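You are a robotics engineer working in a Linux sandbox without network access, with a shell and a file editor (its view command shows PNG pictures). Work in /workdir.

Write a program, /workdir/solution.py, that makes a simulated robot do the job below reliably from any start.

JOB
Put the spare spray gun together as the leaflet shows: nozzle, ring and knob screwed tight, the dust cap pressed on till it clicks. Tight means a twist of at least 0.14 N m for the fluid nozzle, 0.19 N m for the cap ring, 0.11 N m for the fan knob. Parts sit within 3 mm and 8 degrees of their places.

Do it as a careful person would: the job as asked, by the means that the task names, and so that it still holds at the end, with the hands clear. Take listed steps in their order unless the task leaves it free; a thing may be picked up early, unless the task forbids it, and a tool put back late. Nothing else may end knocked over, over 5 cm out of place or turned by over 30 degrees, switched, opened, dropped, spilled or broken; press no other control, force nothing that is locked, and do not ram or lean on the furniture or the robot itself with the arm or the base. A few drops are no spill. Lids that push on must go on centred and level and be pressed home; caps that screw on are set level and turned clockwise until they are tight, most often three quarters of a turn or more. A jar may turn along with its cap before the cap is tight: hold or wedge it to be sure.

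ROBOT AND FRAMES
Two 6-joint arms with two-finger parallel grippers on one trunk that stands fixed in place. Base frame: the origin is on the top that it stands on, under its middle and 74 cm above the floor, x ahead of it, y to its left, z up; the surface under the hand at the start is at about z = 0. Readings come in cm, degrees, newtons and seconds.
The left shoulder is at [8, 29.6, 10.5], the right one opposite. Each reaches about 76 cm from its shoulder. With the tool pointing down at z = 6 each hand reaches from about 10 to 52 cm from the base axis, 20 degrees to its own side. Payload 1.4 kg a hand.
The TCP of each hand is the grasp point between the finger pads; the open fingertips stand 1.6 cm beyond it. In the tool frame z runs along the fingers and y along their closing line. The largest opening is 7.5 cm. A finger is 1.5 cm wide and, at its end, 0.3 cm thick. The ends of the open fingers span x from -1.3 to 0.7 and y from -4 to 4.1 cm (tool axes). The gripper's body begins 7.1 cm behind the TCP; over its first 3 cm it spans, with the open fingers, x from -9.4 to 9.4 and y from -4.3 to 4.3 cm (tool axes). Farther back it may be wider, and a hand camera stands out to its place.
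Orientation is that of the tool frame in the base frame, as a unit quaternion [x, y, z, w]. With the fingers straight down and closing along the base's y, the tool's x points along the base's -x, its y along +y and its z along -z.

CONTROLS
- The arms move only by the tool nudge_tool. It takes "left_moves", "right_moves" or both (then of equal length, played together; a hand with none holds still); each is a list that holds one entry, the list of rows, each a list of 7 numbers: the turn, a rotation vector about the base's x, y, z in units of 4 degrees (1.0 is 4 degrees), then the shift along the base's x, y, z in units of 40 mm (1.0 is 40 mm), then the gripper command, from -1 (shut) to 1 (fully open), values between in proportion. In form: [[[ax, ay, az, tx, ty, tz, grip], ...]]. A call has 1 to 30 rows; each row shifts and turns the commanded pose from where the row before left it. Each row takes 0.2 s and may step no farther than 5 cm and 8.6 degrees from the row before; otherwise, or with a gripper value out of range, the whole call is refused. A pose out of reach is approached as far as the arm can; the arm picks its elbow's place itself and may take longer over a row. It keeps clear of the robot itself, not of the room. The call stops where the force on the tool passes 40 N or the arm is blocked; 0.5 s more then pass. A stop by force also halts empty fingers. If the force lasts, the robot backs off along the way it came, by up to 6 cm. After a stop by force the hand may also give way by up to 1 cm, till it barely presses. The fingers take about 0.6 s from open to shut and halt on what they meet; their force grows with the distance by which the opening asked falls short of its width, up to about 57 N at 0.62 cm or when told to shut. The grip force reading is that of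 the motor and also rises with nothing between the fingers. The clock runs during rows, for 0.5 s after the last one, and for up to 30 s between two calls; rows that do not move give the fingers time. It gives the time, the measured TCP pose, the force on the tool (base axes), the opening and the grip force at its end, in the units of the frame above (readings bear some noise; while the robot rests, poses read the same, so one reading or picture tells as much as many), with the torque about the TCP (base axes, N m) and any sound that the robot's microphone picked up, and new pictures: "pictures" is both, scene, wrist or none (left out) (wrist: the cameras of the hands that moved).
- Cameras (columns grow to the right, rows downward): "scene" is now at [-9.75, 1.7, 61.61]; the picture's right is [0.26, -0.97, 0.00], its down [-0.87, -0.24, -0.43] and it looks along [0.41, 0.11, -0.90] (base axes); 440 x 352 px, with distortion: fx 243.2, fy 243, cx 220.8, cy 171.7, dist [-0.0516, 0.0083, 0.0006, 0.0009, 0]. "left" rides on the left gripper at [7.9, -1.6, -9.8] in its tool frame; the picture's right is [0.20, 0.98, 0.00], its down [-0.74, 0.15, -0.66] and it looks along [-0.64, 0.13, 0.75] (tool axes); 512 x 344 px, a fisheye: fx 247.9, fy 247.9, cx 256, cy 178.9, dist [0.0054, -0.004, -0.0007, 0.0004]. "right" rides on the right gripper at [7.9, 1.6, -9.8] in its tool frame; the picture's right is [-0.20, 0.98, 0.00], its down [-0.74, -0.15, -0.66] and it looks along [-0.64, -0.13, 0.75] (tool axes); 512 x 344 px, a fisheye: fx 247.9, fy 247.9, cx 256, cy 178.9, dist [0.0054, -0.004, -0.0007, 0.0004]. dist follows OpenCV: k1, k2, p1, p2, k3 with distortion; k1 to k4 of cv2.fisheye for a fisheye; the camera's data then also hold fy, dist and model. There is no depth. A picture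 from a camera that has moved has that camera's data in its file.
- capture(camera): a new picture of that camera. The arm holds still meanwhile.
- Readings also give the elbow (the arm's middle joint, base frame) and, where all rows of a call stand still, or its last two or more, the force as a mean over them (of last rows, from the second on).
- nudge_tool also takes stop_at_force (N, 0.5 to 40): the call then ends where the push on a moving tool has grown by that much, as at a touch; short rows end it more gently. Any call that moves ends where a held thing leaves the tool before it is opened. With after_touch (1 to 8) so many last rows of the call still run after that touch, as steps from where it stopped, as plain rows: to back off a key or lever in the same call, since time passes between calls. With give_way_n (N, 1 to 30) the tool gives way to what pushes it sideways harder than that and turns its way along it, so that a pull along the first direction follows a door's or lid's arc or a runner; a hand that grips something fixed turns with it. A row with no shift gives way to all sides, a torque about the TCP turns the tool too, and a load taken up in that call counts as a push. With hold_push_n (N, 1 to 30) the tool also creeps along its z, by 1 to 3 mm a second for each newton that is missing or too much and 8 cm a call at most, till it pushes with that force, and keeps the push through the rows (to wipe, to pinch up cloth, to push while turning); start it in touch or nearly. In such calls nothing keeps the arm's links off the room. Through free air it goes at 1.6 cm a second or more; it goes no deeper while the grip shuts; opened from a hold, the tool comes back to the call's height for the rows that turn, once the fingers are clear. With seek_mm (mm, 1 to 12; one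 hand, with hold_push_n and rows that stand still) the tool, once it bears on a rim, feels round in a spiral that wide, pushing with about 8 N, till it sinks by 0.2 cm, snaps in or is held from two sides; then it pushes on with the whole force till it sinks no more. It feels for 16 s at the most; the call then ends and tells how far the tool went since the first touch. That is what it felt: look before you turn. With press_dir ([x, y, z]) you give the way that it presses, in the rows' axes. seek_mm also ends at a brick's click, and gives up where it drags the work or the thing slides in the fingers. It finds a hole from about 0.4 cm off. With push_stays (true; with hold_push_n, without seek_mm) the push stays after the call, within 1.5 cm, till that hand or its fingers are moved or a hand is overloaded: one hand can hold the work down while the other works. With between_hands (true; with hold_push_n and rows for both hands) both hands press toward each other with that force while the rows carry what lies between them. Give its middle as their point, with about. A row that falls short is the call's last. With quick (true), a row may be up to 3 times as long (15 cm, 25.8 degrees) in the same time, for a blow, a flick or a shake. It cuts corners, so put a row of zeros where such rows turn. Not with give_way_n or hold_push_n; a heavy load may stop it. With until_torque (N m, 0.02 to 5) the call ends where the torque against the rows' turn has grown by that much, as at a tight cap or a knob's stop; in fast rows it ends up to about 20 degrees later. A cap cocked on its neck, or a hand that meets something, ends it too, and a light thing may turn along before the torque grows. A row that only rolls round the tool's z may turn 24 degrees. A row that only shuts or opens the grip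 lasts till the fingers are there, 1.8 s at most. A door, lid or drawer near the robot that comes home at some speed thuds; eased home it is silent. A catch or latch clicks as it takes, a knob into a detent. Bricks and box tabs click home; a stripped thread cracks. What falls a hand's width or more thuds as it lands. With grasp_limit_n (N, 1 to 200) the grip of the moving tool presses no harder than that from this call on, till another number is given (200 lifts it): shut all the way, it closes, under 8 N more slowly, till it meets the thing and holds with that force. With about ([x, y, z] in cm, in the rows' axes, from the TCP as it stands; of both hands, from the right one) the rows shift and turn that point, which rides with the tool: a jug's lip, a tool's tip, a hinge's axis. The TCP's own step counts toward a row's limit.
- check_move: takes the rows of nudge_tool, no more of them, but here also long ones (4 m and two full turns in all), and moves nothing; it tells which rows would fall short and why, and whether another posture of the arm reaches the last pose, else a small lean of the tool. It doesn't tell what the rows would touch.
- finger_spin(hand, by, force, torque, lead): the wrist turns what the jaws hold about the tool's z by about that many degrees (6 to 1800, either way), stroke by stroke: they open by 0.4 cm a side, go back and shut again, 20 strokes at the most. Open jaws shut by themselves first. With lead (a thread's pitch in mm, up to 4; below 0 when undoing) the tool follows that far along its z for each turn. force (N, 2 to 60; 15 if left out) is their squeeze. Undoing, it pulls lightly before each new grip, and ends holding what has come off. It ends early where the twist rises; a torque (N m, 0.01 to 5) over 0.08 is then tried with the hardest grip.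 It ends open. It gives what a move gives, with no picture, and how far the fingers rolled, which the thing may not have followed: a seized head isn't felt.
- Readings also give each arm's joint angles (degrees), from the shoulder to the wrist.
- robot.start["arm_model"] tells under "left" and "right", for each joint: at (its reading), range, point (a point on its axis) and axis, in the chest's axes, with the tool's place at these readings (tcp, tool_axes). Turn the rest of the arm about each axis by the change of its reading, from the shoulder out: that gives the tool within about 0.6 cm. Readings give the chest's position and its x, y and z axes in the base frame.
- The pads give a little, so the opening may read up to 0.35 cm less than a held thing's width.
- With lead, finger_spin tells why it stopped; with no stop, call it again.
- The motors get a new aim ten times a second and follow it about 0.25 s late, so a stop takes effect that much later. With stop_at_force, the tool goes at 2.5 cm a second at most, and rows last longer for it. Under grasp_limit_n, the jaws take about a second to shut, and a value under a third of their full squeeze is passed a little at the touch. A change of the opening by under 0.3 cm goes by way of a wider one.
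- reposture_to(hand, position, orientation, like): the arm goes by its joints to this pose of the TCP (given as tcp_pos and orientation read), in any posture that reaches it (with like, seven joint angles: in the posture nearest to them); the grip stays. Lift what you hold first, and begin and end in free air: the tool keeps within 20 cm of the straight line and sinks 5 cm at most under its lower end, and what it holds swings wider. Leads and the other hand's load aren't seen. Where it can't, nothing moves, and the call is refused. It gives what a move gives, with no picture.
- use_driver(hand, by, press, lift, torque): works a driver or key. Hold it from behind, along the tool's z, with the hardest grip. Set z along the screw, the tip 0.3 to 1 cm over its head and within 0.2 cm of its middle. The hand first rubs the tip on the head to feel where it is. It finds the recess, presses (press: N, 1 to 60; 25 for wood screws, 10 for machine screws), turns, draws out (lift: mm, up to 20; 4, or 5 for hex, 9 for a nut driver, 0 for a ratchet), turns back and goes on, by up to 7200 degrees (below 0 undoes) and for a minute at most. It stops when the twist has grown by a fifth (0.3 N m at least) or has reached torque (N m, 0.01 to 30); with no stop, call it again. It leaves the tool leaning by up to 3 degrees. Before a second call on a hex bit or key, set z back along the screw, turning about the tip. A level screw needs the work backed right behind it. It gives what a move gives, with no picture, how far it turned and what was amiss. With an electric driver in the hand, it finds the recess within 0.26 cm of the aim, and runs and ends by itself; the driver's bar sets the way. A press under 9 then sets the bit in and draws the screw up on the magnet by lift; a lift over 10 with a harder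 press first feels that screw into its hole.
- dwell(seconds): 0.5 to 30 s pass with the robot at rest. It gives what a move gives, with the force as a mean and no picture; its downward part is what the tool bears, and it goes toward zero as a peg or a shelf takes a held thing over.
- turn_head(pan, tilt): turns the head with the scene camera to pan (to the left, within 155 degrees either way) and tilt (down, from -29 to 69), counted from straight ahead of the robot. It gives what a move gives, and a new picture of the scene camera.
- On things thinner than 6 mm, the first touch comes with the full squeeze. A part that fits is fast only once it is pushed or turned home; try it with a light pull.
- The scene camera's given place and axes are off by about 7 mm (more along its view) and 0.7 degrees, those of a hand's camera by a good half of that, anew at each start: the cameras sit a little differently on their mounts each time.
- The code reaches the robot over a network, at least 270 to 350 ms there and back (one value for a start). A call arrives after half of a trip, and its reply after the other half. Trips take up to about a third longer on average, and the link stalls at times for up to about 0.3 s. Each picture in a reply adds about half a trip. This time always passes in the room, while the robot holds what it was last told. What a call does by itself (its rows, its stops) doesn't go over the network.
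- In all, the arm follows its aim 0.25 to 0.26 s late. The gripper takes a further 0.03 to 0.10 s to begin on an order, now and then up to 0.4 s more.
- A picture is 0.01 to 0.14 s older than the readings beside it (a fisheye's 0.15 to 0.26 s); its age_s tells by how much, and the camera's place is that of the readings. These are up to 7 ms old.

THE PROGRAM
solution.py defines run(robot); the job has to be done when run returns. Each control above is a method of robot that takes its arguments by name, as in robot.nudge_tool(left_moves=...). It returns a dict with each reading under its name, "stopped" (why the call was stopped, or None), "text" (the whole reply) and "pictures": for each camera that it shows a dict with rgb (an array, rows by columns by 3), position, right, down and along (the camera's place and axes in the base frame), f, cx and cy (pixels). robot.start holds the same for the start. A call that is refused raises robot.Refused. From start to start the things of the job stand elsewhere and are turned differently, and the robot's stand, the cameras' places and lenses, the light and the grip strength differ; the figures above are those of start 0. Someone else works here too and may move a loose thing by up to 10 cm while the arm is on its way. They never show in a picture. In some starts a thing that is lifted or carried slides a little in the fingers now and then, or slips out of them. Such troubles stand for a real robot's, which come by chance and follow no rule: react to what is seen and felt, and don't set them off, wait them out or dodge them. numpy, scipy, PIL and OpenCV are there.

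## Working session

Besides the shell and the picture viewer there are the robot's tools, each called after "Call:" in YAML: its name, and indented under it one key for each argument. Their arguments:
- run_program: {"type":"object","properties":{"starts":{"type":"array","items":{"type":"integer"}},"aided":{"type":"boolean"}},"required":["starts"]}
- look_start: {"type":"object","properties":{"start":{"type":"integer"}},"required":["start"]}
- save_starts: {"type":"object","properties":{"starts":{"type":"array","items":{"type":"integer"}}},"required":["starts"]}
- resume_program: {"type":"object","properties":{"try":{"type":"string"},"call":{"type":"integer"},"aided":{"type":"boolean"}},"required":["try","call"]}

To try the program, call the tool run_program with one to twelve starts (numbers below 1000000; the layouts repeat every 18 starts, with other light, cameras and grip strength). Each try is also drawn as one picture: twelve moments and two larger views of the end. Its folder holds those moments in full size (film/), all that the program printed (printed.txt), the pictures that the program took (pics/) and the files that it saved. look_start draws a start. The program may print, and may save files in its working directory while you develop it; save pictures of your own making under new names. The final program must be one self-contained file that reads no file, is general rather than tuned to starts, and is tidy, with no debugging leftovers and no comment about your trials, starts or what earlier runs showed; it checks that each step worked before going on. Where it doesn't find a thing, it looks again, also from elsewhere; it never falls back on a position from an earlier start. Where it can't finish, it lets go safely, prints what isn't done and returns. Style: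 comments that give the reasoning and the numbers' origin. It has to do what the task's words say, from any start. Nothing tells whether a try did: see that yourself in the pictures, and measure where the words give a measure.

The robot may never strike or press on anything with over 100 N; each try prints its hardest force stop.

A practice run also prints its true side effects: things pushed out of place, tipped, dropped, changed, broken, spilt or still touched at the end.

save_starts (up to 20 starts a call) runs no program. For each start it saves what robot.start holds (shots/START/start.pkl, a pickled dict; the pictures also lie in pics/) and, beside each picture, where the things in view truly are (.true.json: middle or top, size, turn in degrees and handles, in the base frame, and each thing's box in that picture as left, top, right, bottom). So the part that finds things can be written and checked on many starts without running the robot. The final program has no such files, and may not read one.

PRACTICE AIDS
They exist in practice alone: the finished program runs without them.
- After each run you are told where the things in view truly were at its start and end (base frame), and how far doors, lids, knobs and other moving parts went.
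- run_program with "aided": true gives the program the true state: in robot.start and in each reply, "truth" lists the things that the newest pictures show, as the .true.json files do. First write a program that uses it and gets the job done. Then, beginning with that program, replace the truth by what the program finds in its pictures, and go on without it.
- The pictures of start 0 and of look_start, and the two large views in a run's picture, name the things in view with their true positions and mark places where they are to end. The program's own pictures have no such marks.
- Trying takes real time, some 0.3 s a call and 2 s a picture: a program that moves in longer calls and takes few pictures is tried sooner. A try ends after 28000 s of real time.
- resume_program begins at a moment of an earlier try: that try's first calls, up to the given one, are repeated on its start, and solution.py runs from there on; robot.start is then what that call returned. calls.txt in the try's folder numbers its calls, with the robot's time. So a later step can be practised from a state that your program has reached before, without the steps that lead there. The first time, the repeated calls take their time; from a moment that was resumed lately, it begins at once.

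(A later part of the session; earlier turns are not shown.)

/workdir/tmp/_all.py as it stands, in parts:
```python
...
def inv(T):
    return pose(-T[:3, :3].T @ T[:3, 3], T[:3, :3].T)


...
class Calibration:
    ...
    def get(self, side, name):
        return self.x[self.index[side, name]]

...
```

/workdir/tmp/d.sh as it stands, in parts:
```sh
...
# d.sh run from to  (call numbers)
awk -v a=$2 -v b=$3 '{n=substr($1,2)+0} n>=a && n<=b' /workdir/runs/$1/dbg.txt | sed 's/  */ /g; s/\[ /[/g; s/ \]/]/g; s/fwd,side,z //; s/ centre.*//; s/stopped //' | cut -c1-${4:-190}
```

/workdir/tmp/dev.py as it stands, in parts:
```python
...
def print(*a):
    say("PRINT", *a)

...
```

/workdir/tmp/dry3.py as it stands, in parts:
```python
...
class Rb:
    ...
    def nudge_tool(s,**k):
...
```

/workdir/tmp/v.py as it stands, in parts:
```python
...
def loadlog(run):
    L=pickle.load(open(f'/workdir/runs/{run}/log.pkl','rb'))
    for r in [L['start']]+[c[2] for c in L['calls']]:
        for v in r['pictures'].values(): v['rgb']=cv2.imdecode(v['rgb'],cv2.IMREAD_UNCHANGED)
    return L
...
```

View /workdir/tmp/a.png

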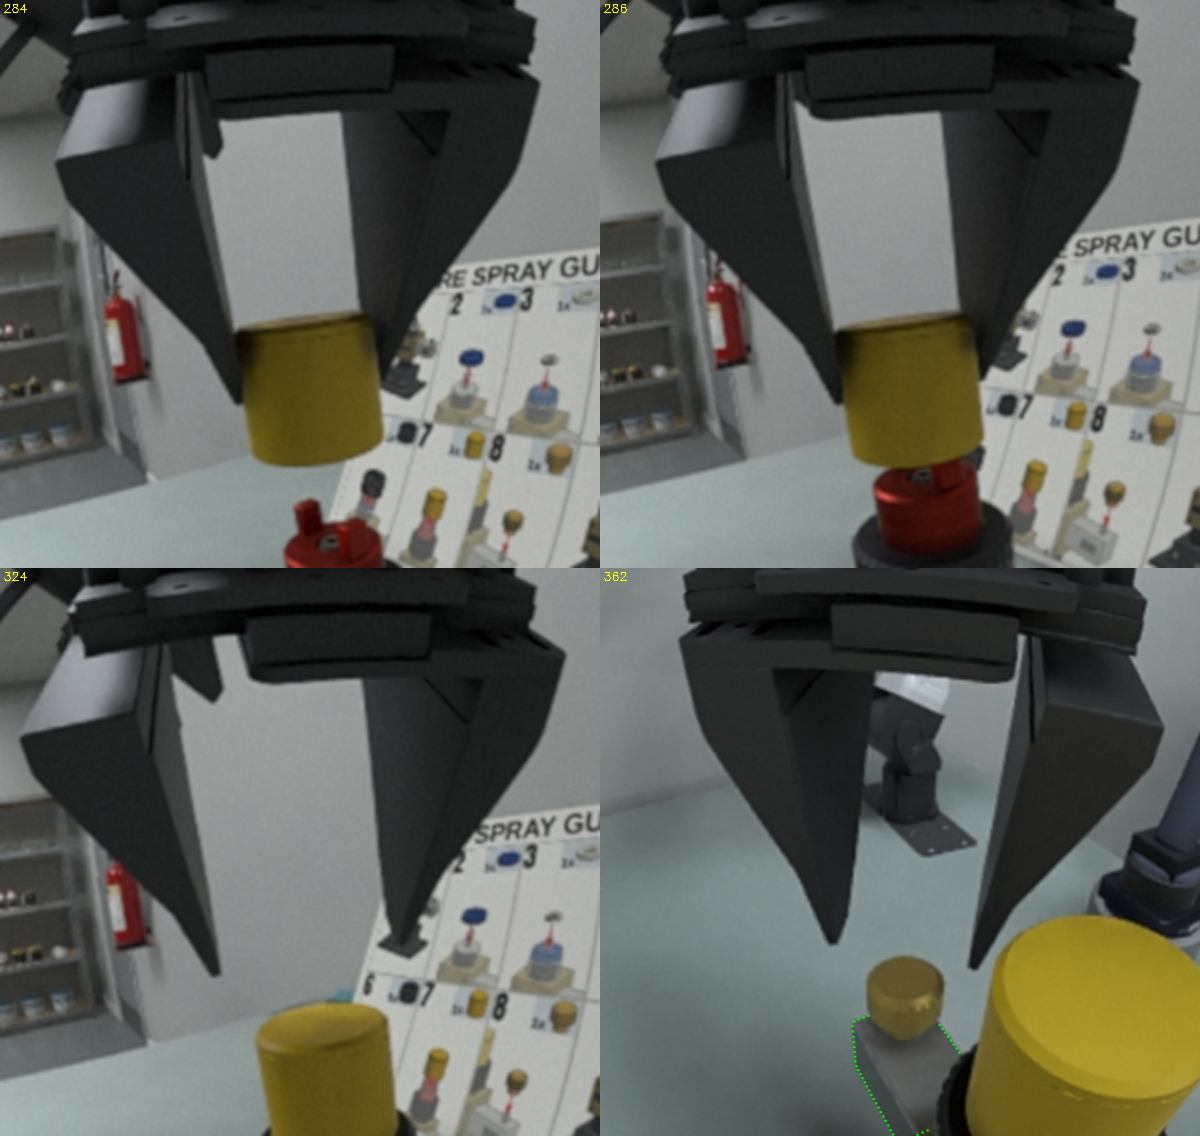

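```bash
cd /workdir && for r in 3 8 14; do echo == $r; grep "twist\|is on" runs/012_start$r/dbg.txt | sed 's/  */ /g; s/\[ /[/g; s/ \]/]/g; s/fwd,side,z //; s/stopped //; s/lean.*yaw/yaw/; s/centre.*//' | grep -B14 "ozzle is on\|ring is on\|knob is on" | grep -v "^--" | awk '{print}' | cut -c1-150 | awk '/total/{split($0,a,"total "); t=a[2]+0; if (t>1000 && t<1400 || t>2050) print; next} {print}'; done 2>&1 | head -130
```

```text
== 3
[142 327s] twist 96>-24 at 5 total 1086 M -0.07 [-0.12 0.02 16.37] yaw 170 F [-1. 0.1 0.6] gap 1.83 in row 17 (right hand): the torque grew by the amo
[143 328s] twist 5>1 at 3 total 1089 M 0.29 [-0.09 -0.02 16.37] yaw 168 F [-2.5 -4.4 -0.6] gap 1.83 
[144 329s] twist 1>-3 at -1 total 1092 M 0.23 [-0.08 -0.06 16.37] yaw 164 F [-0.4 -2.8 -0.3] gap 1.83 
[145 331s] twist -3>-7 at -4 total 1096 M 0.16 [-0.1 -0.05 16.36] yaw 161 F [-0.6 -1.3 1.] gap 1.83 
[146 332s] twist -7>-11 at -8 total 1100 M 0.34 [-0.09 -0.03 16.35] yaw 157 F [-0.2 -2.9 0.3] gap 1.83 
[147 333s] twist -11>-15 at -12 total 1104 M 0.29 [-0.06 -0.07 16.35] yaw 153 F [-1.2 -2.4 -0.3] gap 1.83 
[148 334s] twist -15>-19 at -15 total 1107 M 0.42 [-0. -0.11 16.35] yaw 149 F [-2.2 -5.7 0.5] gap 1.83 
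[152 339s] PRINT the fluid nozzle is on
[241 549s] twist 95>-29 at -23 total 1069 M -0.17 [0.02 -0. 13.92] yaw -140 F [0.1 0.9 2.7] gap 4.67 in row 21 (right hand): the torque grew by the am
[242 550s] twist -23>-27 at -25 total 1072 M 0.33 [0.07 -0.03 13.92] yaw -143 F [-0.5 -4.4 0.4] gap 4.67 
[243 552s] twist -27>-31 at -29 total 1076 M 0.39 [0.07 -0.03 13.9] yaw -147 F [-0.8 -5. 0.9] gap 4.67 
[246 560s] twist 96>-29 at -268 total 1079 M -0.29 [0.11 0.01 14.02] yaw -25 F [-2.3 -0.2 0.8] gap 4.7 in row 3 (right hand): the torque grew by the a
[247 562s] twist 92>88 at -269 total 1081 M 0.36 [0.15 0.03 14.02] yaw -27 F [2.9 -0.3 3.1] gap 4.7 
[248 563s] twist 88>84 at 87 total 1084 M 0.40 [0.22 0.03 14.04] yaw -30 F [3.3 -1.7 3.3] gap 4.7 
[249 564s] twist 84>80 at 82 total 1089 M 0.15 [0.38 0.05 14.07] yaw -35 F [3.2 -0.3 2.] gap 4.64 
[250 566s] twist 80>76 at 79 total 1093 M 0.38 [0.45 -0.04 14.05] yaw -39 F [4.3 -0.3 1.9] gap 4.61 
[251 567s] twist 76>72 at 77 total 1095 M 0.72 [0.48 -0.08 14.03] yaw -41 F [4. -0.9 3.2] gap 4.61 
[255 572s] PRINT the cap ring is on
[467 1085s] twist 8>-36 at -36 total 2079 M 0.03 [-0.02 -0.12 11.77] yaw -72 F [-1.7 0.4 -4.1] gap 2.26 snap 
[470 1094s] twist 8>-36 at -36 total 2123 M 0.07 [0.17 -0.08 12.25] yaw -72 F [-1. 0.8 2.5] gap 2.29 snap 
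[473 1103s] twist 8>-36 at -35 total 2166 M 0.16 [-0.11 -0.17 11.7] yaw -71 F [-1.6 0.2 -3.9] gap 2.26 snap 
[476 1109s] twist 9>-36 at 5 total 2170 M -0.11 [-0.02 -0.13 12.12] yaw -32 F [-0.3 1.1 0.2] gap 2.29 in row 3 (right hand): the torque grew by the am
[477 1110s] twist 5>1 at 2 total 2173 M 0.15 [-0.02 -0.08 12.1] yaw -34 F [0.8 0. 5.3] gap 2.29 snap
[478 1111s] twist 1>-3 at -2 total 2176 M 0.14 [0.02 -0.12 12.08] yaw -38 F [-0.9 0.2 4.5] gap 2.29 snap
[479 1113s] twist -3>-7 at -5 total 2180 M 0.22 [-0.02 -0.12 12.07] yaw -41 F [-1. 0.4 3.7] gap 2.29 snap
[480 1114s] twist -7>-11 at -10 total 2185 M 0.12 [0.05 -0.08 12.07] yaw -46 F [-1. 0.1 2.7] gap 2.29 snap
[481 1115s] twist -11>-15 at -14 total 2189 M 0.16 [0.14 -0.07 12.07] yaw -50 F [-0.5 0.7 4.4] gap 2.26 snap
[482 1116s] twist -15>-19 at -17 total 2192 M 0.25 [0.18 -0.1 12.07] yaw -53 F [-0.7 0.7 2.5] gap 2.23 snap
[483 1118s] twist -19>-23 at -21 total 2196 M 0.35 [0.26 -0.14 12.06] yaw -57 F [-0.6 0.2 2.9] gap 2.26 snap
[487 1122s] PRINT the fan knob is on
== 8
[126 285s] twist 3>-117 at -117 total 1002 M 0.02 [0.2 -0.1 16.45] yaw 32 F [-2.9 0.5 0.5] gap 1.83 
[129 297s] twist 4>-117 at -85 total 1091 M -0.08 [-0.01 -0.05 16.42] yaw 64 F [1.2 -0.7 0.9] gap 1.83 in row 17 (left hand): the torque grew by the a
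[130 298s] twist -85>-89 at -88 total 1094 M 0.18 [0.03 -0.08 16.39] yaw 61 F [-2.7 1.5 -0.3] gap 1.83 
[131 300s] twist -89>-93 at -92 total 1097 M 0.21 [0.05 -0.12 16.38] yaw 57 F [-3.3 0.6 0.1] gap 1.83 
[132 301s] twist -93>-97 at -95 total 1101 M 0.23 [0.03 -0.11 16.39] yaw 54 F [-0.9 -0.8 0.6] gap 1.83 
[133 302s] twist -97>-101 at -100 total 1105 M 0.24 [0.06 -0.15 16.38] yaw 50 F [-2.9 0.4 0.1] gap 1.83 
[134 303s] twist -101>-105 at -103 total 1109 M 0.35 [0.11 -0.14 16.38] yaw 46 F [-2.6 -2.1 -0.6] gap 1.85 
[138 308s] PRINT the fluid nozzle is on
[165 352s] PRINT the air cap is on
[239 551s] twist 124>-1 at 10 total 1067 M -0.18 [-0.14 -0.01 14.13] yaw -90 F [-0.5 2.5 3.2] gap 4.71 in row 20 (right hand): the torque grew by the 
[240 553s] twist 10>6 at 8 total 1070 M 0.33 [-0.08 -0.04 14.1] yaw -93 F [0.9 -5.6 1.] gap 4.71 
[241 554s] twist 6>2 at 4 total 1074 M 0.42 [-0.05 -0.07 14.09] yaw -97 F [-0.8 -8.3 0.3] gap 4.71 
[242 555s] twist 2>-2 at 0 total 1078 M 0.42 [-0.05 -0.09 14.09] yaw -101 F [0.4 -5.9 0.4] gap 4.71 
[243 557s] twist -2>-6 at -3 total 1080 M 0.67 [0.03 -0.15 14.06] yaw -103 F [-0.2 -7.1 -0.3] gap 4.73 
[247 561s] PRINT the cap ring is on
[370 914s] twist 128>14 at 13 total 2133 M 0.05 [0.24 -0.09 12.03] yaw -86 F [0.9 -3.3 0.] gap 2.24 snap 
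[373 924s] twist 128>14 at -255 total 2156 M 0.03 [0.11 0. 12.1] yaw 6 F [1.3 0.2 1.3] gap 2.27 in row 5 (right hand): the torque grew by the amount a
[374 925s] twist 105>101 at -258 total 2159 M 0.22 [0.08 -0.04 12.09] yaw 3 F [2.2 -0.1 3.5] gap 2.27 snap
[375 926s] twist 101>97 at -262 total 2163 M 0.23 [0.1 -0.04 12.1] yaw -1 F [3.7 0.4 3.2] gap 2.27 snap
[376 927s] twist 97>93 at -266 total 2167 M 0.29 [0.11 -0.06 12.1] yaw -5 F [3.4 0.9 3.4] gap 2.29 snap
[377 928s] twist 93>89 at -269 total 2170 M 0.29 [0.17 -0.07 12.1] yaw -8 F [3.1 0.9 3.] gap 2.29 snap
[378 930s] twist 89>85 at 87 total 2174 M 0.29 [0.24 -0.06 12.11] yaw -12 F [3.3 0.7 3.7] gap 2.31 snap
[379 931s] twist 85>81 at 82 total 2178 M 0.23 [0.32 -0.08 12.12] yaw -17 F [3.5 0.8 3.1] gap 2.29 snap
[380 932s] twist 81>77 at 78 total 2183 M 0.19 [0.25 -0.07 12.1] yaw -21 F [2.6 0.2 2.5] gap 2.27 snap
[381 934s] twist 77>73 at 74 total 2186 M 0.18 [0.32 -0.1 12.09] yaw -25 F [2. 0.3 0.8] gap 2.24 snap
[382 935s] twist 73>69 at 71 total 2190 M 0.35 [0.36 -0.11 12.1] yaw -28 F [4.8 0.7 2.4] gap 2.24 snap
[386 939s] PRINT the fan knob is on
== 14
[146 334s] twist -31>-91 at -91 total 1052 M 0.03 [-0.04 -0.03 16.44] yaw 179 F [-2.4 0.7 -0.3] gap 1.83 
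[149 344s] twist -31>-91 at -67 total 1088 M -0.03 [0.1 -0.05 16.44] yaw -157 F [0.6 0.9 1.2] gap 1.83 in row 8 (left hand): the torque grew by the am
[150 346s] twist -67>-71 at -70 total 1091 M 0.17 [0.11 -0.08 16.42] yaw -160 F [-1.2 0.8 -0.6] gap 1.83 
[151 347s] twist -71>-75 at -74 total 1095 M 0.23 [0.08 -0.03 16.42] yaw -164 F [-2.6 -0.9 -0.6] gap 1.83 
[152 348s] twist -75>-79 at -77 total 1098 M 0.29 [0.11 -0.07 16.41] yaw -167 F [-1.6 -1. -0.6] gap 1.83 
[153 349s] twist -79>-83 at -81 total 1102 M 0.30 [0.11 -0.08 16.39] yaw -171 F [-2.2 -1.3 -1.3] gap 1.83 
[154 351s] twist -83>-87 at -85 total 1106 M 0.45 [0.12 -0.09 16.39] yaw -175 F [-3.5 -1.5 -0.6] gap 1.83 
[158 355s] PRINT the fluid nozzle is on
[257 604s] twist 23>-101 at -99 total 1073 M 0.20 [-0.04 -0.01 13.98] yaw -109 F [-2. -0.1 -1.] gap 4.6 
[260 612s] twist 23>-101 at 16 total 1080 M -0.29 [-0.12 0.04 14.15] yaw 7 F [-0.8 2.4 -0.2] gap 4.6 in row 3 (left hand): the torque grew by the amou
[261 613s] twist 16>12 at 14 total 1082 M 0.30 [-0.11 0.07 14.14] yaw 5 F [-1.2 -3.1 4.6] gap 4.6 
[262 614s] twist 12>8 at 11 total 1086 M 0.33 [-0.1 0.08 14.14] yaw 1 F [-2. -2.7 3.9] gap 4.6 
[263 616s] twist 8>4 at 7 total 1089 M 0.40 [-0.08 0.07 14.14] yaw -3 F [-0.7 -3.3 4.4] gap 4.6 
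[264 617s] twist 4>0 at 4 total 1092 M 0.73 [-0.04 0.03 14.12] yaw -5 F [-0.4 -5.2 5.6] gap 4.64 
[268 622s] PRINT the cap ring is on
[426 1061s] twist 79>75 at 77 total 2140 M 0.21 [0.02 0.08 12.03] yaw -171 F [3.3 1.3 2.6] gap 2.26 
[427 1062s] twist 75>71 at 73 total 2144 M 0.17 [0.05 -0.03 12.04] yaw -175 F [2.9 4. 4.5] gap 2.26 
[428 1064s] twist 71>67 at 69 total 2148 M 0.23 [0.15 -0.05 12.02] yaw -179 F [1.7 2. 2.5] gap 2.3 
[429 1065s] twist 67>63 at 64 total 2152 M 0.24 [0.17 -0.11 12.01] yaw 176 F [2.5 1.4 2.2] gap 2.3 
[430 1066s] twist 63>59 at 60 total 2157 M 0.19 [0.27 -0.09 11.99] yaw 172 F [1.6 1. 3.7] gap 2.3 
[431 1067s] twist 59>55 at 55 total 2161 M 0.17 [0.23 -0.09 12.] yaw 168 F [0.6 -2.3 -0.1] gap 2.26 
[432 1069s] twist 55>51 at 52 total 2165 M 0.13 [0.29 -0.08 12.] yaw 164 F [-0.1 -4. 0.2] gap 2.22 
[433 1070s] twist 51>47 at 49 total 2168 M 0.29 [0.29 -0.06 12.] yaw 161 F [0.4 -4. -0.7] gap 2.22 
[434 1072s] twist 47>43 at 45 total 2172 M 0.30 [0.36 -0.07 12.01] yaw 157 F [1.1 -2.6 0.2] gap 2.26 
[437 1079s] twist 124>5 at -237 total 2173 M -0.23 [0.23 0.04 12.14] yaw -125 F [-4.6 -2.4 -2.6] gap 2.26 in row 2 (right hand): the torque grew by th
[438 1080s] twist 123>119 at -241 total 2177 M 0.11 [0.23 -0.03 12.15] yaw -128 F [2.1 3.9 3.2] gap 2.26 
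[439 1081s] twist 119>115 at -244 total 2180 M 0.20 [0.4 0.1 12.14] yaw -132 F [2.7 -0.2 3.1] gap 2.26 
[440 1082s] twist 115>111 at -248 total 2184 M 0.19 [0.32 0.03 12.14] yaw -136 F [3. 1.7 1.8] gap 2.22 
[441 1084s] twist 111>107 at -251 total 2187 M 0.33 [0.36 0.05 12.14] yaw -139 F [3.7 3.1 4.5] gap 2.22 
[445 1088s] PRINT the fan knob is on
```

```bash
cd /workdir && for r in 3 8 14; do echo == $r; grep "load\|sits" runs/012_start$r/dbg.txt | awk '/load/{l=$0; next} {print l; print}' | sed 's/  */ /g; s/\[ /[/g; s/ \]/]/g; s/change.*TRUE/TRUE/' | uniq | cut -c1-150 | tail -n +5; done; cat runs/012_start14/printed.txt; cat tmp/leaf.txt | head -30
```

```text
== 3
[103 187s] load True TRUE [29.2, -14.5, 18.6] foot 17.4 yaw 161.0 tilt 1
[111 201s] sits fluid nozzle [-0.03 0. 17.83] foot 16.72 lean 0 yaw -153 TRUE [29.3, -14.5, 17.8] foot 16.7 yaw 72.0 tilt 0
[103 187s] load True TRUE [29.2, -14.5, 18.6] foot 17.4 yaw 161.0 tilt 1
[152 339s] sits fluid nozzle [-0.02 -0. 17.56] foot 16.45 lean 1 yaw -89 TRUE [29.3, -14.5, 17.5] foot 16.4 yaw 137.0 tilt 0
[171 372s] load True TRUE [29.4, -14.4, 19.6] foot 17.8 yaw -44.0 tilt 1
[180 385s] sits air cap [0.01 -0.01 17.81] foot 16.01 lean 0 yaw 92 TRUE [29.3, -14.5, 17.8] foot 16.0 yaw -43.0 tilt 0
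[200 419s] load True TRUE [29.4, -14.6, 19.0] foot 17.6 yaw -57.0 tilt 0
[211 439s] sits cap ring [0.01 -0.01 15.87] foot 14.46 lean 0 yaw -23 TRUE [29.3, -14.5, 15.9] foot 14.5 yaw -146.0 tilt 0
[200 419s] load True TRUE [29.4, -14.6, 19.0] foot 17.6 yaw -57.0 tilt 0
[255 572s] sits cap ring [0.02 -0.01 15.46] foot 14.05 lean 0 yaw 52 TRUE [29.3, -14.5, 15.4] foot 14.0 yaw -56.0 tilt 0
[272 601s] load True TRUE [29.3, -14.4, 21.4] foot 19.6 yaw -39.0 tilt 1
[284 618s] sits dust cap [-0.02 0.04 18.78] foot 17.06 lean 1 yaw -43 TRUE [29.3, -14.5, 18.7] foot 17.0 yaw -38.0 tilt 0
[272 601s] load True TRUE [29.3, -14.4, 21.4] foot 19.6 yaw -39.0 tilt 1
[299 639s] sits dust cap [-0.03 0.02 18.66] foot 16.94 lean 0 yaw -43 TRUE [29.3, -14.5, 18.6] foot 16.9 yaw -39.0 tilt 0
[315 667s] load True TRUE [33.8, -19.1, 14.6] foot 13.5 yaw 88.0 tilt 0
[323 681s] sits fan knob [-0.07 -6.62 13.77] foot 12.67 lean 0 yaw -28 TRUE [34.0, -19.2, 13.7] foot 12.6 yaw 38.0 tilt 0
[315 667s] load True TRUE [33.8, -19.1, 14.6] foot 13.5 yaw 88.0 tilt 0
[487 1122s] sits fan knob [-0.06 -6.63 13.16] foot 12.06 lean 0 yaw -14 TRUE [34.0, -19.2, 13.1] foot 12.0 yaw 88.0 tilt 0
== 8
[91 170s] load True TRUE [25.5, 3.9, 18.6] foot 17.5 yaw -169.0 tilt 2
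[99 184s] sits fluid nozzle [0. 0. 17.82] foot 16.71 lean 0 yaw 104 TRUE [25.5, 4.0, 17.8] foot 16.7 yaw 104.0 tilt 0
[91 170s] load True TRUE [25.5, 3.9, 18.6] foot 17.5 yaw -169.0 tilt 2
[138 308s] sits fluid nozzle [0. 0.01 17.55] foot 16.45 lean 1 yaw 169 TRUE [25.5, 4.0, 17.5] foot 16.4 yaw 168.0 tilt 0
[158 342s] load True TRUE [25.4, 4.0, 19.6] foot 17.8 yaw -93.0 tilt 0
[165 352s] sits air cap [0.02 -0.01 17.82] foot 16.02 lean 0 yaw -91 TRUE [25.5, 4.0, 17.8] foot 16.0 yaw -92.0 tilt 1
[198 417s] load True TRUE [25.4, 4.0, 19.1] foot 17.6 yaw -154.0 tilt 2
[209 438s] sits cap ring [0.04 -0.02 15.89] foot 14.48 lean 1 yaw 23 TRUE [25.5, 4.0, 15.9] foot 14.5 yaw 115.0 tilt 0
[198 417s] load True TRUE [25.4, 4.0, 19.1] foot 17.6 yaw -154.0 tilt 2
[247 561s] sits cap ring [0.03 -0.03 15.47] foot 14.06 lean 1 yaw 112 TRUE [25.5, 4.0, 15.4] foot 14.0 yaw -155.0 tilt 0
[262 589s] load True TRUE [25.4, 3.9, 21.3] foot 19.5 yaw -36.0 tilt 1
[272 605s] sits dust cap [0. -0.02 18.76] foot 17.04 lean 0 yaw -40 TRUE [25.5, 4.0, 18.7] foot 17.0 yaw -38.0 tilt 0
[262 589s] load True TRUE [25.4, 3.9, 21.3] foot 19.5 yaw -36.0 tilt 1
[286 624s] sits dust cap [-0.03 0. 18.66] foot 16.93 lean 1 yaw -40 TRUE [25.5, 4.0, 18.6] foot 16.9 yaw -39.0 tilt 0
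[303 654s] load True TRUE [25.4, -2.5, 14.4] foot 13.3 yaw -3.0 tilt 1
[312 670s] sits fan knob [0.02 -6.62 13.71] foot 12.61 lean 1 yaw 29 TRUE [25.5, -2.6, 13.7] foot 12.6 yaw -79.0 tilt 0
[303 654s] load True TRUE [25.4, -2.5, 14.4] foot 13.3 yaw -3.0 tilt 1
[386 939s] sits fan knob [0. -6.61 13.12] foot 12.02 lean 0 yaw 74 TRUE [25.5, -2.6, 13.1] foot 12.0 yaw -4.0 tilt 0
== 14
[87 163s] load True TRUE [25.5, 14.0, 18.7] foot 17.6 yaw 91.0 tilt 1
[94 178s] sits fluid nozzle [-0.01 0.01 17.84] foot 16.73 lean 1 yaw -119 TRUE [25.5, 14.0, 17.8] foot 16.7 yaw 1.0 tilt 0
[87 163s] load True TRUE [25.5, 14.0, 18.7] foot 17.6 yaw 91.0 tilt 1
[158 355s] sits fluid nozzle [0. 0.01 17.57] foot 16.47 lean 1 yaw -52 TRUE [25.5, 14.0, 17.5] foot 16.4 yaw 68.0 tilt 0
[190 419s] load True TRUE [25.3, 14.0, 19.7] foot 17.8 yaw -87.0 tilt 1
[198 431s] sits air cap [0.03 -0.01 17.82] foot 16.02 lean 0 yaw 91 TRUE [25.5, 14.0, 17.8] foot 16.0 yaw -88.0 tilt 1
[218 470s] load True TRUE [25.5, 14.0, 19.1] foot 17.7 yaw -98.0 tilt 1
[228 489s] sits cap ring [0. -0.02 15.89] foot 14.48 lean 0 yaw 13 TRUE [25.5, 14.0, 15.9] foot 14.5 yaw 175.0 tilt 0
[218 470s] load True TRUE [25.5, 14.0, 19.1] foot 17.7 yaw -98.0 tilt 1
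[268 622s] sits cap ring [0.03 0.01 15.43] foot 14.02 lean 0 yaw 89 TRUE [25.5, 14.0, 15.4] foot 14.0 yaw -98.0 tilt 0
[306 699s] load True TRUE [25.5, 14.0, 21.1] foot 19.3 yaw 39.0 tilt 2
[324 733s] sits dust cap [-0.08 0.01 18.8] foot 17.08 lean 1 yaw -52 TRUE [25.5, 14.0, 18.7] foot 17.0 yaw 39.0 tilt 0
[306 699s] load True TRUE [25.5, 14.0, 21.1] foot 19.3 yaw 39.0 tilt 2
[340 760s] sits dust cap [-0.03 0.02 18.68] foot 16.95 lean 0 yaw -52 TRUE [25.5, 14.0, 18.6] foot 16.9 yaw 39.0 tilt 0
[354 785s] load True TRUE [25.3, 7.5, 14.4] foot 13.3 yaw -176.0 tilt 1
[362 799s] sits fan knob [-0.08 -6.6 13.68] foot 12.58 lean 0 yaw -124 TRUE [25.5, 7.4, 13.7] foot 12.6 yaw 115.0 tilt 0
[354 785s] load True TRUE [25.3, 7.5, 14.4] foot 13.3 yaw -176.0 tilt 1
[445 1088s] sits fan knob [-0.01 -6.62 13.14] foot 12.04 lean 1 yaw -81 TRUE [25.5, 7.4, 13.1] foot 12.0 yaw -176.0 tilt 0
the air baffle is on
the nozzle seal is on
the fluid nozzle is on
the air cap is on
the cap ring is on
the dust cap caught 0.9 cm over its place
the dust cap is on
the fan knob is on
the gun is put together
time 1093.7 calls 446
".+.+++.++..+.+++.++..++.++................",
".+++.+++++.+++++++...+++++................",
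".+.......#....+#+#.....+.#....+++#....+#+.",
".+.......+...+++++...+...+...+++++...++#+.",
"...+#+....................................",
"...###++..................................",
"...###++...+##......+.......#+......##....",
"..+####.....+.......+.......+.......#+....",
".+######...+++.....+##......++......++....",
"...++++...++#+++...+##+....+##+....+#++...",
".........++++++++.+++++++.+++++....++++++.",
".#....##+#....##+#....##+........+++.+++..",
".+...++++....+++.+...+.+...+#+............",
".................+.........+##............",
"...+#+......++...+..+......###+#+######+..",
"...###+....+##...#..#+.....###+#+#####+#+.",
"...+##......#+...++.+.....+####..######+..",
"...+##+....+##...+++++...+######..........",
"..+#+++++..+##+..+++++....+++##...........",
"+++++++++.++++++++++.+++++++++++++++++++++",
```

```bash
cd /workdir && sed -n '150,157p;262,266p;439,443p' runs/012_start14/calls.txt | cut -c1-200; cp solution.py tmp/sol_012.py; cat > solution.py <<'EOF'
import numpy as np
from scipy.spatial.transform import Rotation
def run(robot):
    s=robot.start
    side=min(("left","right"),key=lambda h:s[h+"_finger_gap"] if s[h+"_tcp_pos"][2]<22 else 99)
    R0=Rotation.from_quat(s[side+"_orientation"])
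    print(side,s[side+"_tcp_pos"],s[side+"_finger_gap"])
    for i in range(22):
        r=robot.nudge_tool(**{side+"_moves":[[[0,0,-0.5 if i else 0,0,0,0,-1]]+[[0,0,0,0,0,0,-1]]*3]},grasp_limit_n=200)
        d=(Rotation.from_quat(r[side+"_orientation"])*R0.inv()).as_rotvec(degrees=True)
        print(-2*i,round(d[2],1),r[side+"_moment"][2],r[side+"_finger_gap"],r[side+"_finger_force"],r.get("heard") or "",r["stopped"] or "")
    robot.nudge_tool(**{side+"_moves":[[[0,0,0,0,0,0,0.7]]*3]},pictures="wrist")
EOF
```

```text
150 345.5 s nudge_tool
151 346.8 s nudge_tool
152 348.1 s nudge_tool
153 349.4 s nudge_tool
154 350.6 s nudge_tool
155 351.8 s nudge_tool
156 353.2 s nudge_tool
157 355.1 s nudge_tool
262 614.3 s nudge_tool
263 615.6 s nudge_tool
264 616.9 s nudge_tool
265 617.9 s nudge_tool
266 619.4 s nudge_tool
439 1081.2 s nudge_tool
440 1082.5 s nudge_tool
441 1083.8 s nudge_tool
442 1084.8 s nudge_tool
443 1086.3 s nudge_tool
```

Call:
resume_program:
  try: "012_start14"
  call: 154
  aided: true

```text
start 14: the program ran to its end; ended at 389 s after 23 calls; force stops 0; side effects: none; picture: runs/013_start14/film.png
truly, at the start (base frame, cm): air baffle middle [21.2, 38.1, 2.2], turned -122.0 degrees; air cap middle [31.8, -24.9, 1.8], turned -149.0 degrees; fluid nozzle middle [21.6, 2.9, 1.1], turned 97.0 degrees; cap ring middle [14.7, -4.7, 1.4], turned 160.0 degrees; dust cap middle [33.9, 7.8, 1.7], turned 91.0 degrees; fan knob middle [28.5, 28.4, 1.1], turned -122.0 degrees; leaflet middle [53.5, 22.7, 13.3], turned -88.0 degrees; peg board middle [19.6, 35.6, 1.2], turned -122.0 degrees; sealed lacquer tin middle [65.5, -39.0, 3.9], turned -130.0 degrees
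truly, at the end (base frame, cm): air baffle middle [25.5, 13.9, 15.6], turned 134.0 degrees; nozzle seal middle [25.6, 14.0, 16.2], turned -89.0 degrees; air cap middle [31.8, -24.9, 1.8], turned -149.0 degrees; fluid nozzle middle [25.5, 14.0, 17.5], turned 39.0 degrees; cap ring middle [14.7, -4.7, 1.4], turned 160.0 degrees; dust cap middle [33.9, 7.8, 1.7], turned 91.0 degrees; fan knob middle [28.5, 28.4, 1.1], turned -122.0 degrees; peg board middle [19.6, 35.6, 1.2], turned -122.0 degrees; leaflet middle [53.5, 22.7, 13.3], turned -88.0 degrees
left [25.74, 14.38, 18.24] 1.83
0 -0.3 0.25 1.83 58.1  
-2 -1.6 0.4 1.83 58.0  
-4 -4.3 0.28 1.83 57.9  
-6 -6.2 0.35 1.83 57.6  
-8 -7.6 0.43 1.83 58.0  
-10 -9.7 0.44 1.83 57.8  
-12 -11.4 0.46 1.83 58.1  
-14 -13.5 0.47 1.83 57.9  
-16 -15.6 0.53 1.83 57.9  
-18 -17.6 0.53 1.83 57.9  
-20 -19.1 0.6 1.83 57.5  
-22 -20.8 0.63 1.83 58.6  
-24 -22.7 0.69 1.83 58.5  
-26 -24.5 0.69 1.83 58.2  
-28 -25.6 0.81 1.87 58.0  
-30 -26.3 0.6 1.87 57.9  
-32 -27.0 0.58 1.87 57.7  
-34 -27.6 0.6 1.87 58.3  
-36 -28.3 0.57 1.87 57.4  
-38 -29.1 0.75 1.87 58.4  
-40 -29.9 0.76 1.87 58.1  
-42 -30.6 0.65 1.87 57.4
```

Call:
resume_program:
  try: "012_start14"
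  call: 264
  aided: true

```text
start 14: the program ran to its end; ended at 655 s after 23 calls; force stops 0; side effects: none; picture: runs/014_start14/film.png
truly, at the start (base frame, cm): air baffle middle [21.2, 38.1, 2.2], turned -122.0 degrees; air cap middle [31.8, -24.9, 1.8], turned -149.0 degrees; fluid nozzle middle [21.6, 2.9, 1.1], turned 97.0 degrees; cap ring middle [14.7, -4.7, 1.4], turned 160.0 degrees; dust cap middle [33.9, 7.8, 1.7], turned 91.0 degrees; fan knob middle [28.5, 28.4, 1.1], turned -122.0 degrees; leaflet middle [53.5, 22.7, 13.3], turned -88.0 degrees; peg board middle [19.6, 35.6, 1.2], turned -122.0 degrees; sealed lacquer tin middle [65.5, -39.0, 3.9], turned -130.0 degrees
truly, at the end (base frame, cm): air cap middle [25.5, 14.0, 17.8], turned -88.0 degrees; fluid nozzle middle [25.5, 14.0, 17.5], turned 68.0 degrees; cap ring middle [25.5, 14.0, 15.4], turned -98.0 degrees; dust cap middle [33.9, 7.8, 1.7], turned 91.0 degrees; fan knob middle [28.5, 28.4, 1.1], turned -122.0 degrees; peg board middle [19.6, 35.6, 1.2], turned -122.0 degrees; leaflet middle [53.5, 22.7, 13.3], turned -88.0 degrees
left [25.07, 14.34, 16.32] 4.64
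0 -0.0 0.73 4.6 56.3  
-2 -0.2 1.1 4.6 56.7  
-4 -1.0 1.37 4.6 57.9  
-6 -1.9 1.57 4.64 57.4  
-8 -3.7 1.62 4.68 58.0  
-10 -6.8 1.35 4.68 57.8  
-12 -8.4 1.31 4.72 57.7  
-14 -11.7 1.05 4.72 57.8  
-16 -13.6 1.03 4.72 57.9  
-18 -15.0 1.13 4.72 58.2  
-20 -16.9 1.12 4.68 57.8  
-22 -21.0 0.56 4.64 57.8  
-24 -24.0 0.4 4.6 57.2  
-26 -25.2 0.48 4.6 55.5  
-28 -26.6 0.8 4.56 55.3  
-30 -27.5 0.97 4.56 54.5  
-32 -28.5 1.11 4.56 54.9  
-34 -29.5 1.35 4.56 55.5  
-36 -30.9 1.41 4.6 55.3  
-38 -32.5 1.45 4.6 56.6  
-40 -35.9 1.21 4.64 57.8  
-42 -37.8 1.22 4.68 57.8
```

Call:
resume_program:
  try: "012_start14"
  call: 441
  aided: true

```text
start 14: the program ran to its end; ended at 1123 s after 23 calls; force stops 0; side effects: none; picture: runs/015_start14/film.png
truly, at the start (base frame, cm): air baffle middle [21.2, 38.1, 2.2], turned -122.0 degrees; air cap middle [31.8, -24.9, 1.8], turned -149.0 degrees; fluid nozzle middle [21.6, 2.9, 1.1], turned 97.0 degrees; cap ring middle [14.7, -4.7, 1.4], turned 160.0 degrees; dust cap middle [33.9, 7.8, 1.7], turned 91.0 degrees; fan knob middle [28.5, 28.4, 1.1], turned -122.0 degrees; leaflet middle [53.5, 22.7, 13.3], turned -88.0 degrees; peg board middle [19.6, 35.6, 1.2], turned -122.0 degrees; sealed lacquer tin middle [65.5, -39.0, 3.9], turned -130.0 degrees
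truly, at the end (base frame, cm): air cap middle [25.5, 14.0, 17.8], turned -82.0 degrees; fluid nozzle middle [25.5, 14.0, 17.5], turned 68.0 degrees; cap ring middle [25.5, 14.0, 15.4], turned -98.0 degrees; dust cap middle [25.5, 14.0, 18.6], turned 39.0 degrees; fan knob middle [25.5, 7.4, 13.1], turned -176.0 degrees; leaflet middle [53.5, 22.7, 13.3], turned -88.0 degrees; peg board middle [19.6, 35.6, 1.2], turned -122.0 degrees
right [25.43, 7.01, 14.73] 2.22
0 -0.1 0.28 2.22 56.4  
-2 -1.1 0.47 2.22 57.2  
-4 -2.4 0.61 2.22 57.1  
-6 -4.4 0.73 2.22 58.1  
-8 -6.4 0.66 2.26 58.4  
-10 -7.8 0.72 2.26 58.7  
-12 -9.9 0.73 2.26 58.7  
-14 -12.0 0.62 2.26 57.5  
-16 -14.6 0.61 2.26 57.5  
-18 -16.1 0.59 2.26 58.1  
-20 -18.4 0.6 2.26 58.0  
-22 -20.6 0.41 2.26 58.3  
-24 -22.8 0.41 2.22 58.6  
-26 -25.0 0.4 2.22 58.0  
-28 -27.1 0.34 2.22 56.7  
-30 -28.9 0.43 2.22 56.8  
-32 -30.1 0.53 2.22 57.2  
-34 -31.7 0.73 2.22 57.6  
-36 -33.3 0.77 2.22 57.4  
-38 -35.1 0.81 2.22 57.6  
-40 -37.5 0.77 2.26 58.3  
-42 -39.5 0.77 2.26 58.1
```

```bash
cd /workdir/tmp && cat > j2.py <<'EOF'
from v import *
import sys
for run in sys.argv[2:]:
    L=loadlog(run); last=None; out=[]
    for i,(n,kw,r) in enumerate(L['calls']):
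        t=r.get('truth') or []
        t=t['things'] if isinstance(t,dict) else t
        for x in t:
            if x['name']==sys.argv[1] and x['centre'][2]>15:
                v=(x['yaw'],x['tilt'],x['centre'][2])
                if v!=last: out.append(f"{i+1}:{v}")
                last=v
    print(run,*out)
EOF
python j2.py "air cap" 012_start14 012_start3 012_start8; grep -n "" ../runs/012_start8/dbg.txt | grep "dust cap\|sink" | sed -n '/take dust/,/dust cap is on/p' | cut -c1-150;  grep -n "" ../runs/012_start3/dbg.txt | grep "dust cap\|sink" | sed -n '/take dust/,/dust cap is on/p' | cut -c1-150
```

```text
012_start14 180:(-87.0, 1, 22.5) 181:(-87.0, 1, 22.4) 182:(-87.0, 1, 20.2) 184:(-87.0, 1, 20.9) 185:(-88.0, 1, 20.8) 186:(-88.0, 1, 20.6) 188:(-89.0, 2, 20.7) 189:(-87.0, 1, 19.7) 192:(-88.0, 1, 18.9) 193:(-88.0, 1, 18.1) 194:(-88.0, 1, 17.8) 292:(-87.0, 1, 17.8) 293:(-86.0, 0, 17.8) 294:(-86.0, 1, 17.8) 295:(-85.0, 1, 17.8) 296:(-83.0, 0, 17.8) 297:(-82.0, 0, 17.8) 299:(-83.0, 0, 17.8) 302:(-82.0, 0, 17.8) 313:(-83.0, 0, 17.8) 314:(-87.0, 1, 17.8) 316:(-86.0, 1, 17.8) 318:(-82.0, 0, 17.8)
012_start3 166:(-44.0, 1, 22.4) 168:(-44.0, 1, 20.8) 170:(-44.0, 1, 19.7) 171:(-44.0, 1, 19.6) 172:(-44.0, 1, 19.7) 173:(-44.0, 2, 19.6) 174:(-44.0, 1, 18.6) 175:(-44.0, 1, 17.9) 176:(-44.0, 1, 17.8) 178:(-43.0, 0, 17.8) 205:(-42.0, 0, 17.8) 278:(-42.0, 1, 17.8)
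012_start8 152:(-93.0, 1, 22.4) 154:(-93.0, 0, 20.8) 156:(-93.0, 1, 20.8) 157:(-93.0, 0, 19.6) 159:(-92.0, 1, 18.9) 160:(-92.0, 1, 18.2) 161:(-92.0, 1, 17.8) 239:(-93.0, 0, 17.8) 267:(-94.0, 0, 17.8)
130:[247 561s] take dust cap
139:[263 591s]     sink fwd,side,z [-0.03 -0.04 19.93] lean [-0.28  0.01] yaw -39 F [ 0.7  0.4 -0.1] gap 3.56
140:[264 593s]     sink fwd,side,z [ 0.08  0.08 19.29] lean [-0.46  0.04] yaw -39 F [2.  2.6 1.6] gap 3.56
141:[265 595s]     sink fwd,side,z [ 0.01 -0.01 18.64] lean [-0.16 -0.01] yaw -39 F [1.3 3.  2. ] gap 3.56
142:[266 597s]     sink fwd,side,z [ 0.02 -0.09 17.94] lean [-0.15  0.11] yaw -39 F [2.9 3.5 3.6] gap 3.56
143:[267 599s]     sink fwd,side,z [ 0.05  0.03 17.35] lean [-0.11  0.16] yaw -39 F [0.7 3.2 1.4] gap 3.56
144:[268 600s]     sink fwd,side,z [ 0.11 -0.12 17.06] lean [-0.53  0.27] yaw -40 F [0.7 2.6 3.2] gap 3.56
146:[272 605s]   sits dust cap [ 0.   -0.02 18.76] foot 17.04 lean 0 yaw -40 TRUE [25.5, 4.0, 18.7] foot 17.0 yaw -38.0 tilt 0
148:[279 615s] regrip dust cap right pitch -40 [118.   4.] gap 3.59
150:[286 624s]   sits dust cap [-0.03  0.   18.66] foot 16.93 lean 1 yaw -40 TRUE [25.5, 4.0, 18.6] foot 16.9 yaw -39.0 tilt 0
152:[286 624s] PRINT the dust cap is on
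138:[255 572s] take dust cap
146:[276 606s]     sink fwd,side,z [ 0.04 -0.04 20.08] lean [-0.51  0.04] yaw -42 F [0.1 0.4 1.7] gap 3.54
147:[277 608s]     sink fwd,side,z [-0.27 -0.07 18.94] lean [0.92 0.31] yaw -43 F [2.  1.6 2.6] gap 3.54
148:[278 610s]     sink fwd,side,z [-0.14 -0.06 17.98] lean [0.37 0.1 ] yaw -43 F [1.5 2.  1.5] gap 3.54
149:[279 612s]     sink fwd,side,z [-0.07  0.   17.04] lean [ 0.11 -0.02] yaw -42 F [1.2 1.7 2.5] gap 3.54
150:[280 614s]     sink fwd,side,z [-0.04 -0.01 17.05] lean [-0.64 -0.  ] yaw -43 F [0.7 0.4 5.5] gap 3.54
151:[284 618s]   sits dust cap [-0.02  0.04 18.78] foot 17.06 lean 1 yaw -43 TRUE [29.3, -14.5, 18.7] foot 17.0 yaw -38.0 tilt 0
152:[292 630s] regrip dust cap right pitch -36 [ 85. -19.] gap 3.57
153:[299 639s]   sits dust cap [-0.03  0.02 18.66] foot 16.94 lean 0 yaw -43 TRUE [29.3, -14.5, 18.6] foot 16.9 yaw -39.0 tilt 0
155:[299 639s] PRINT the dust cap is on
```

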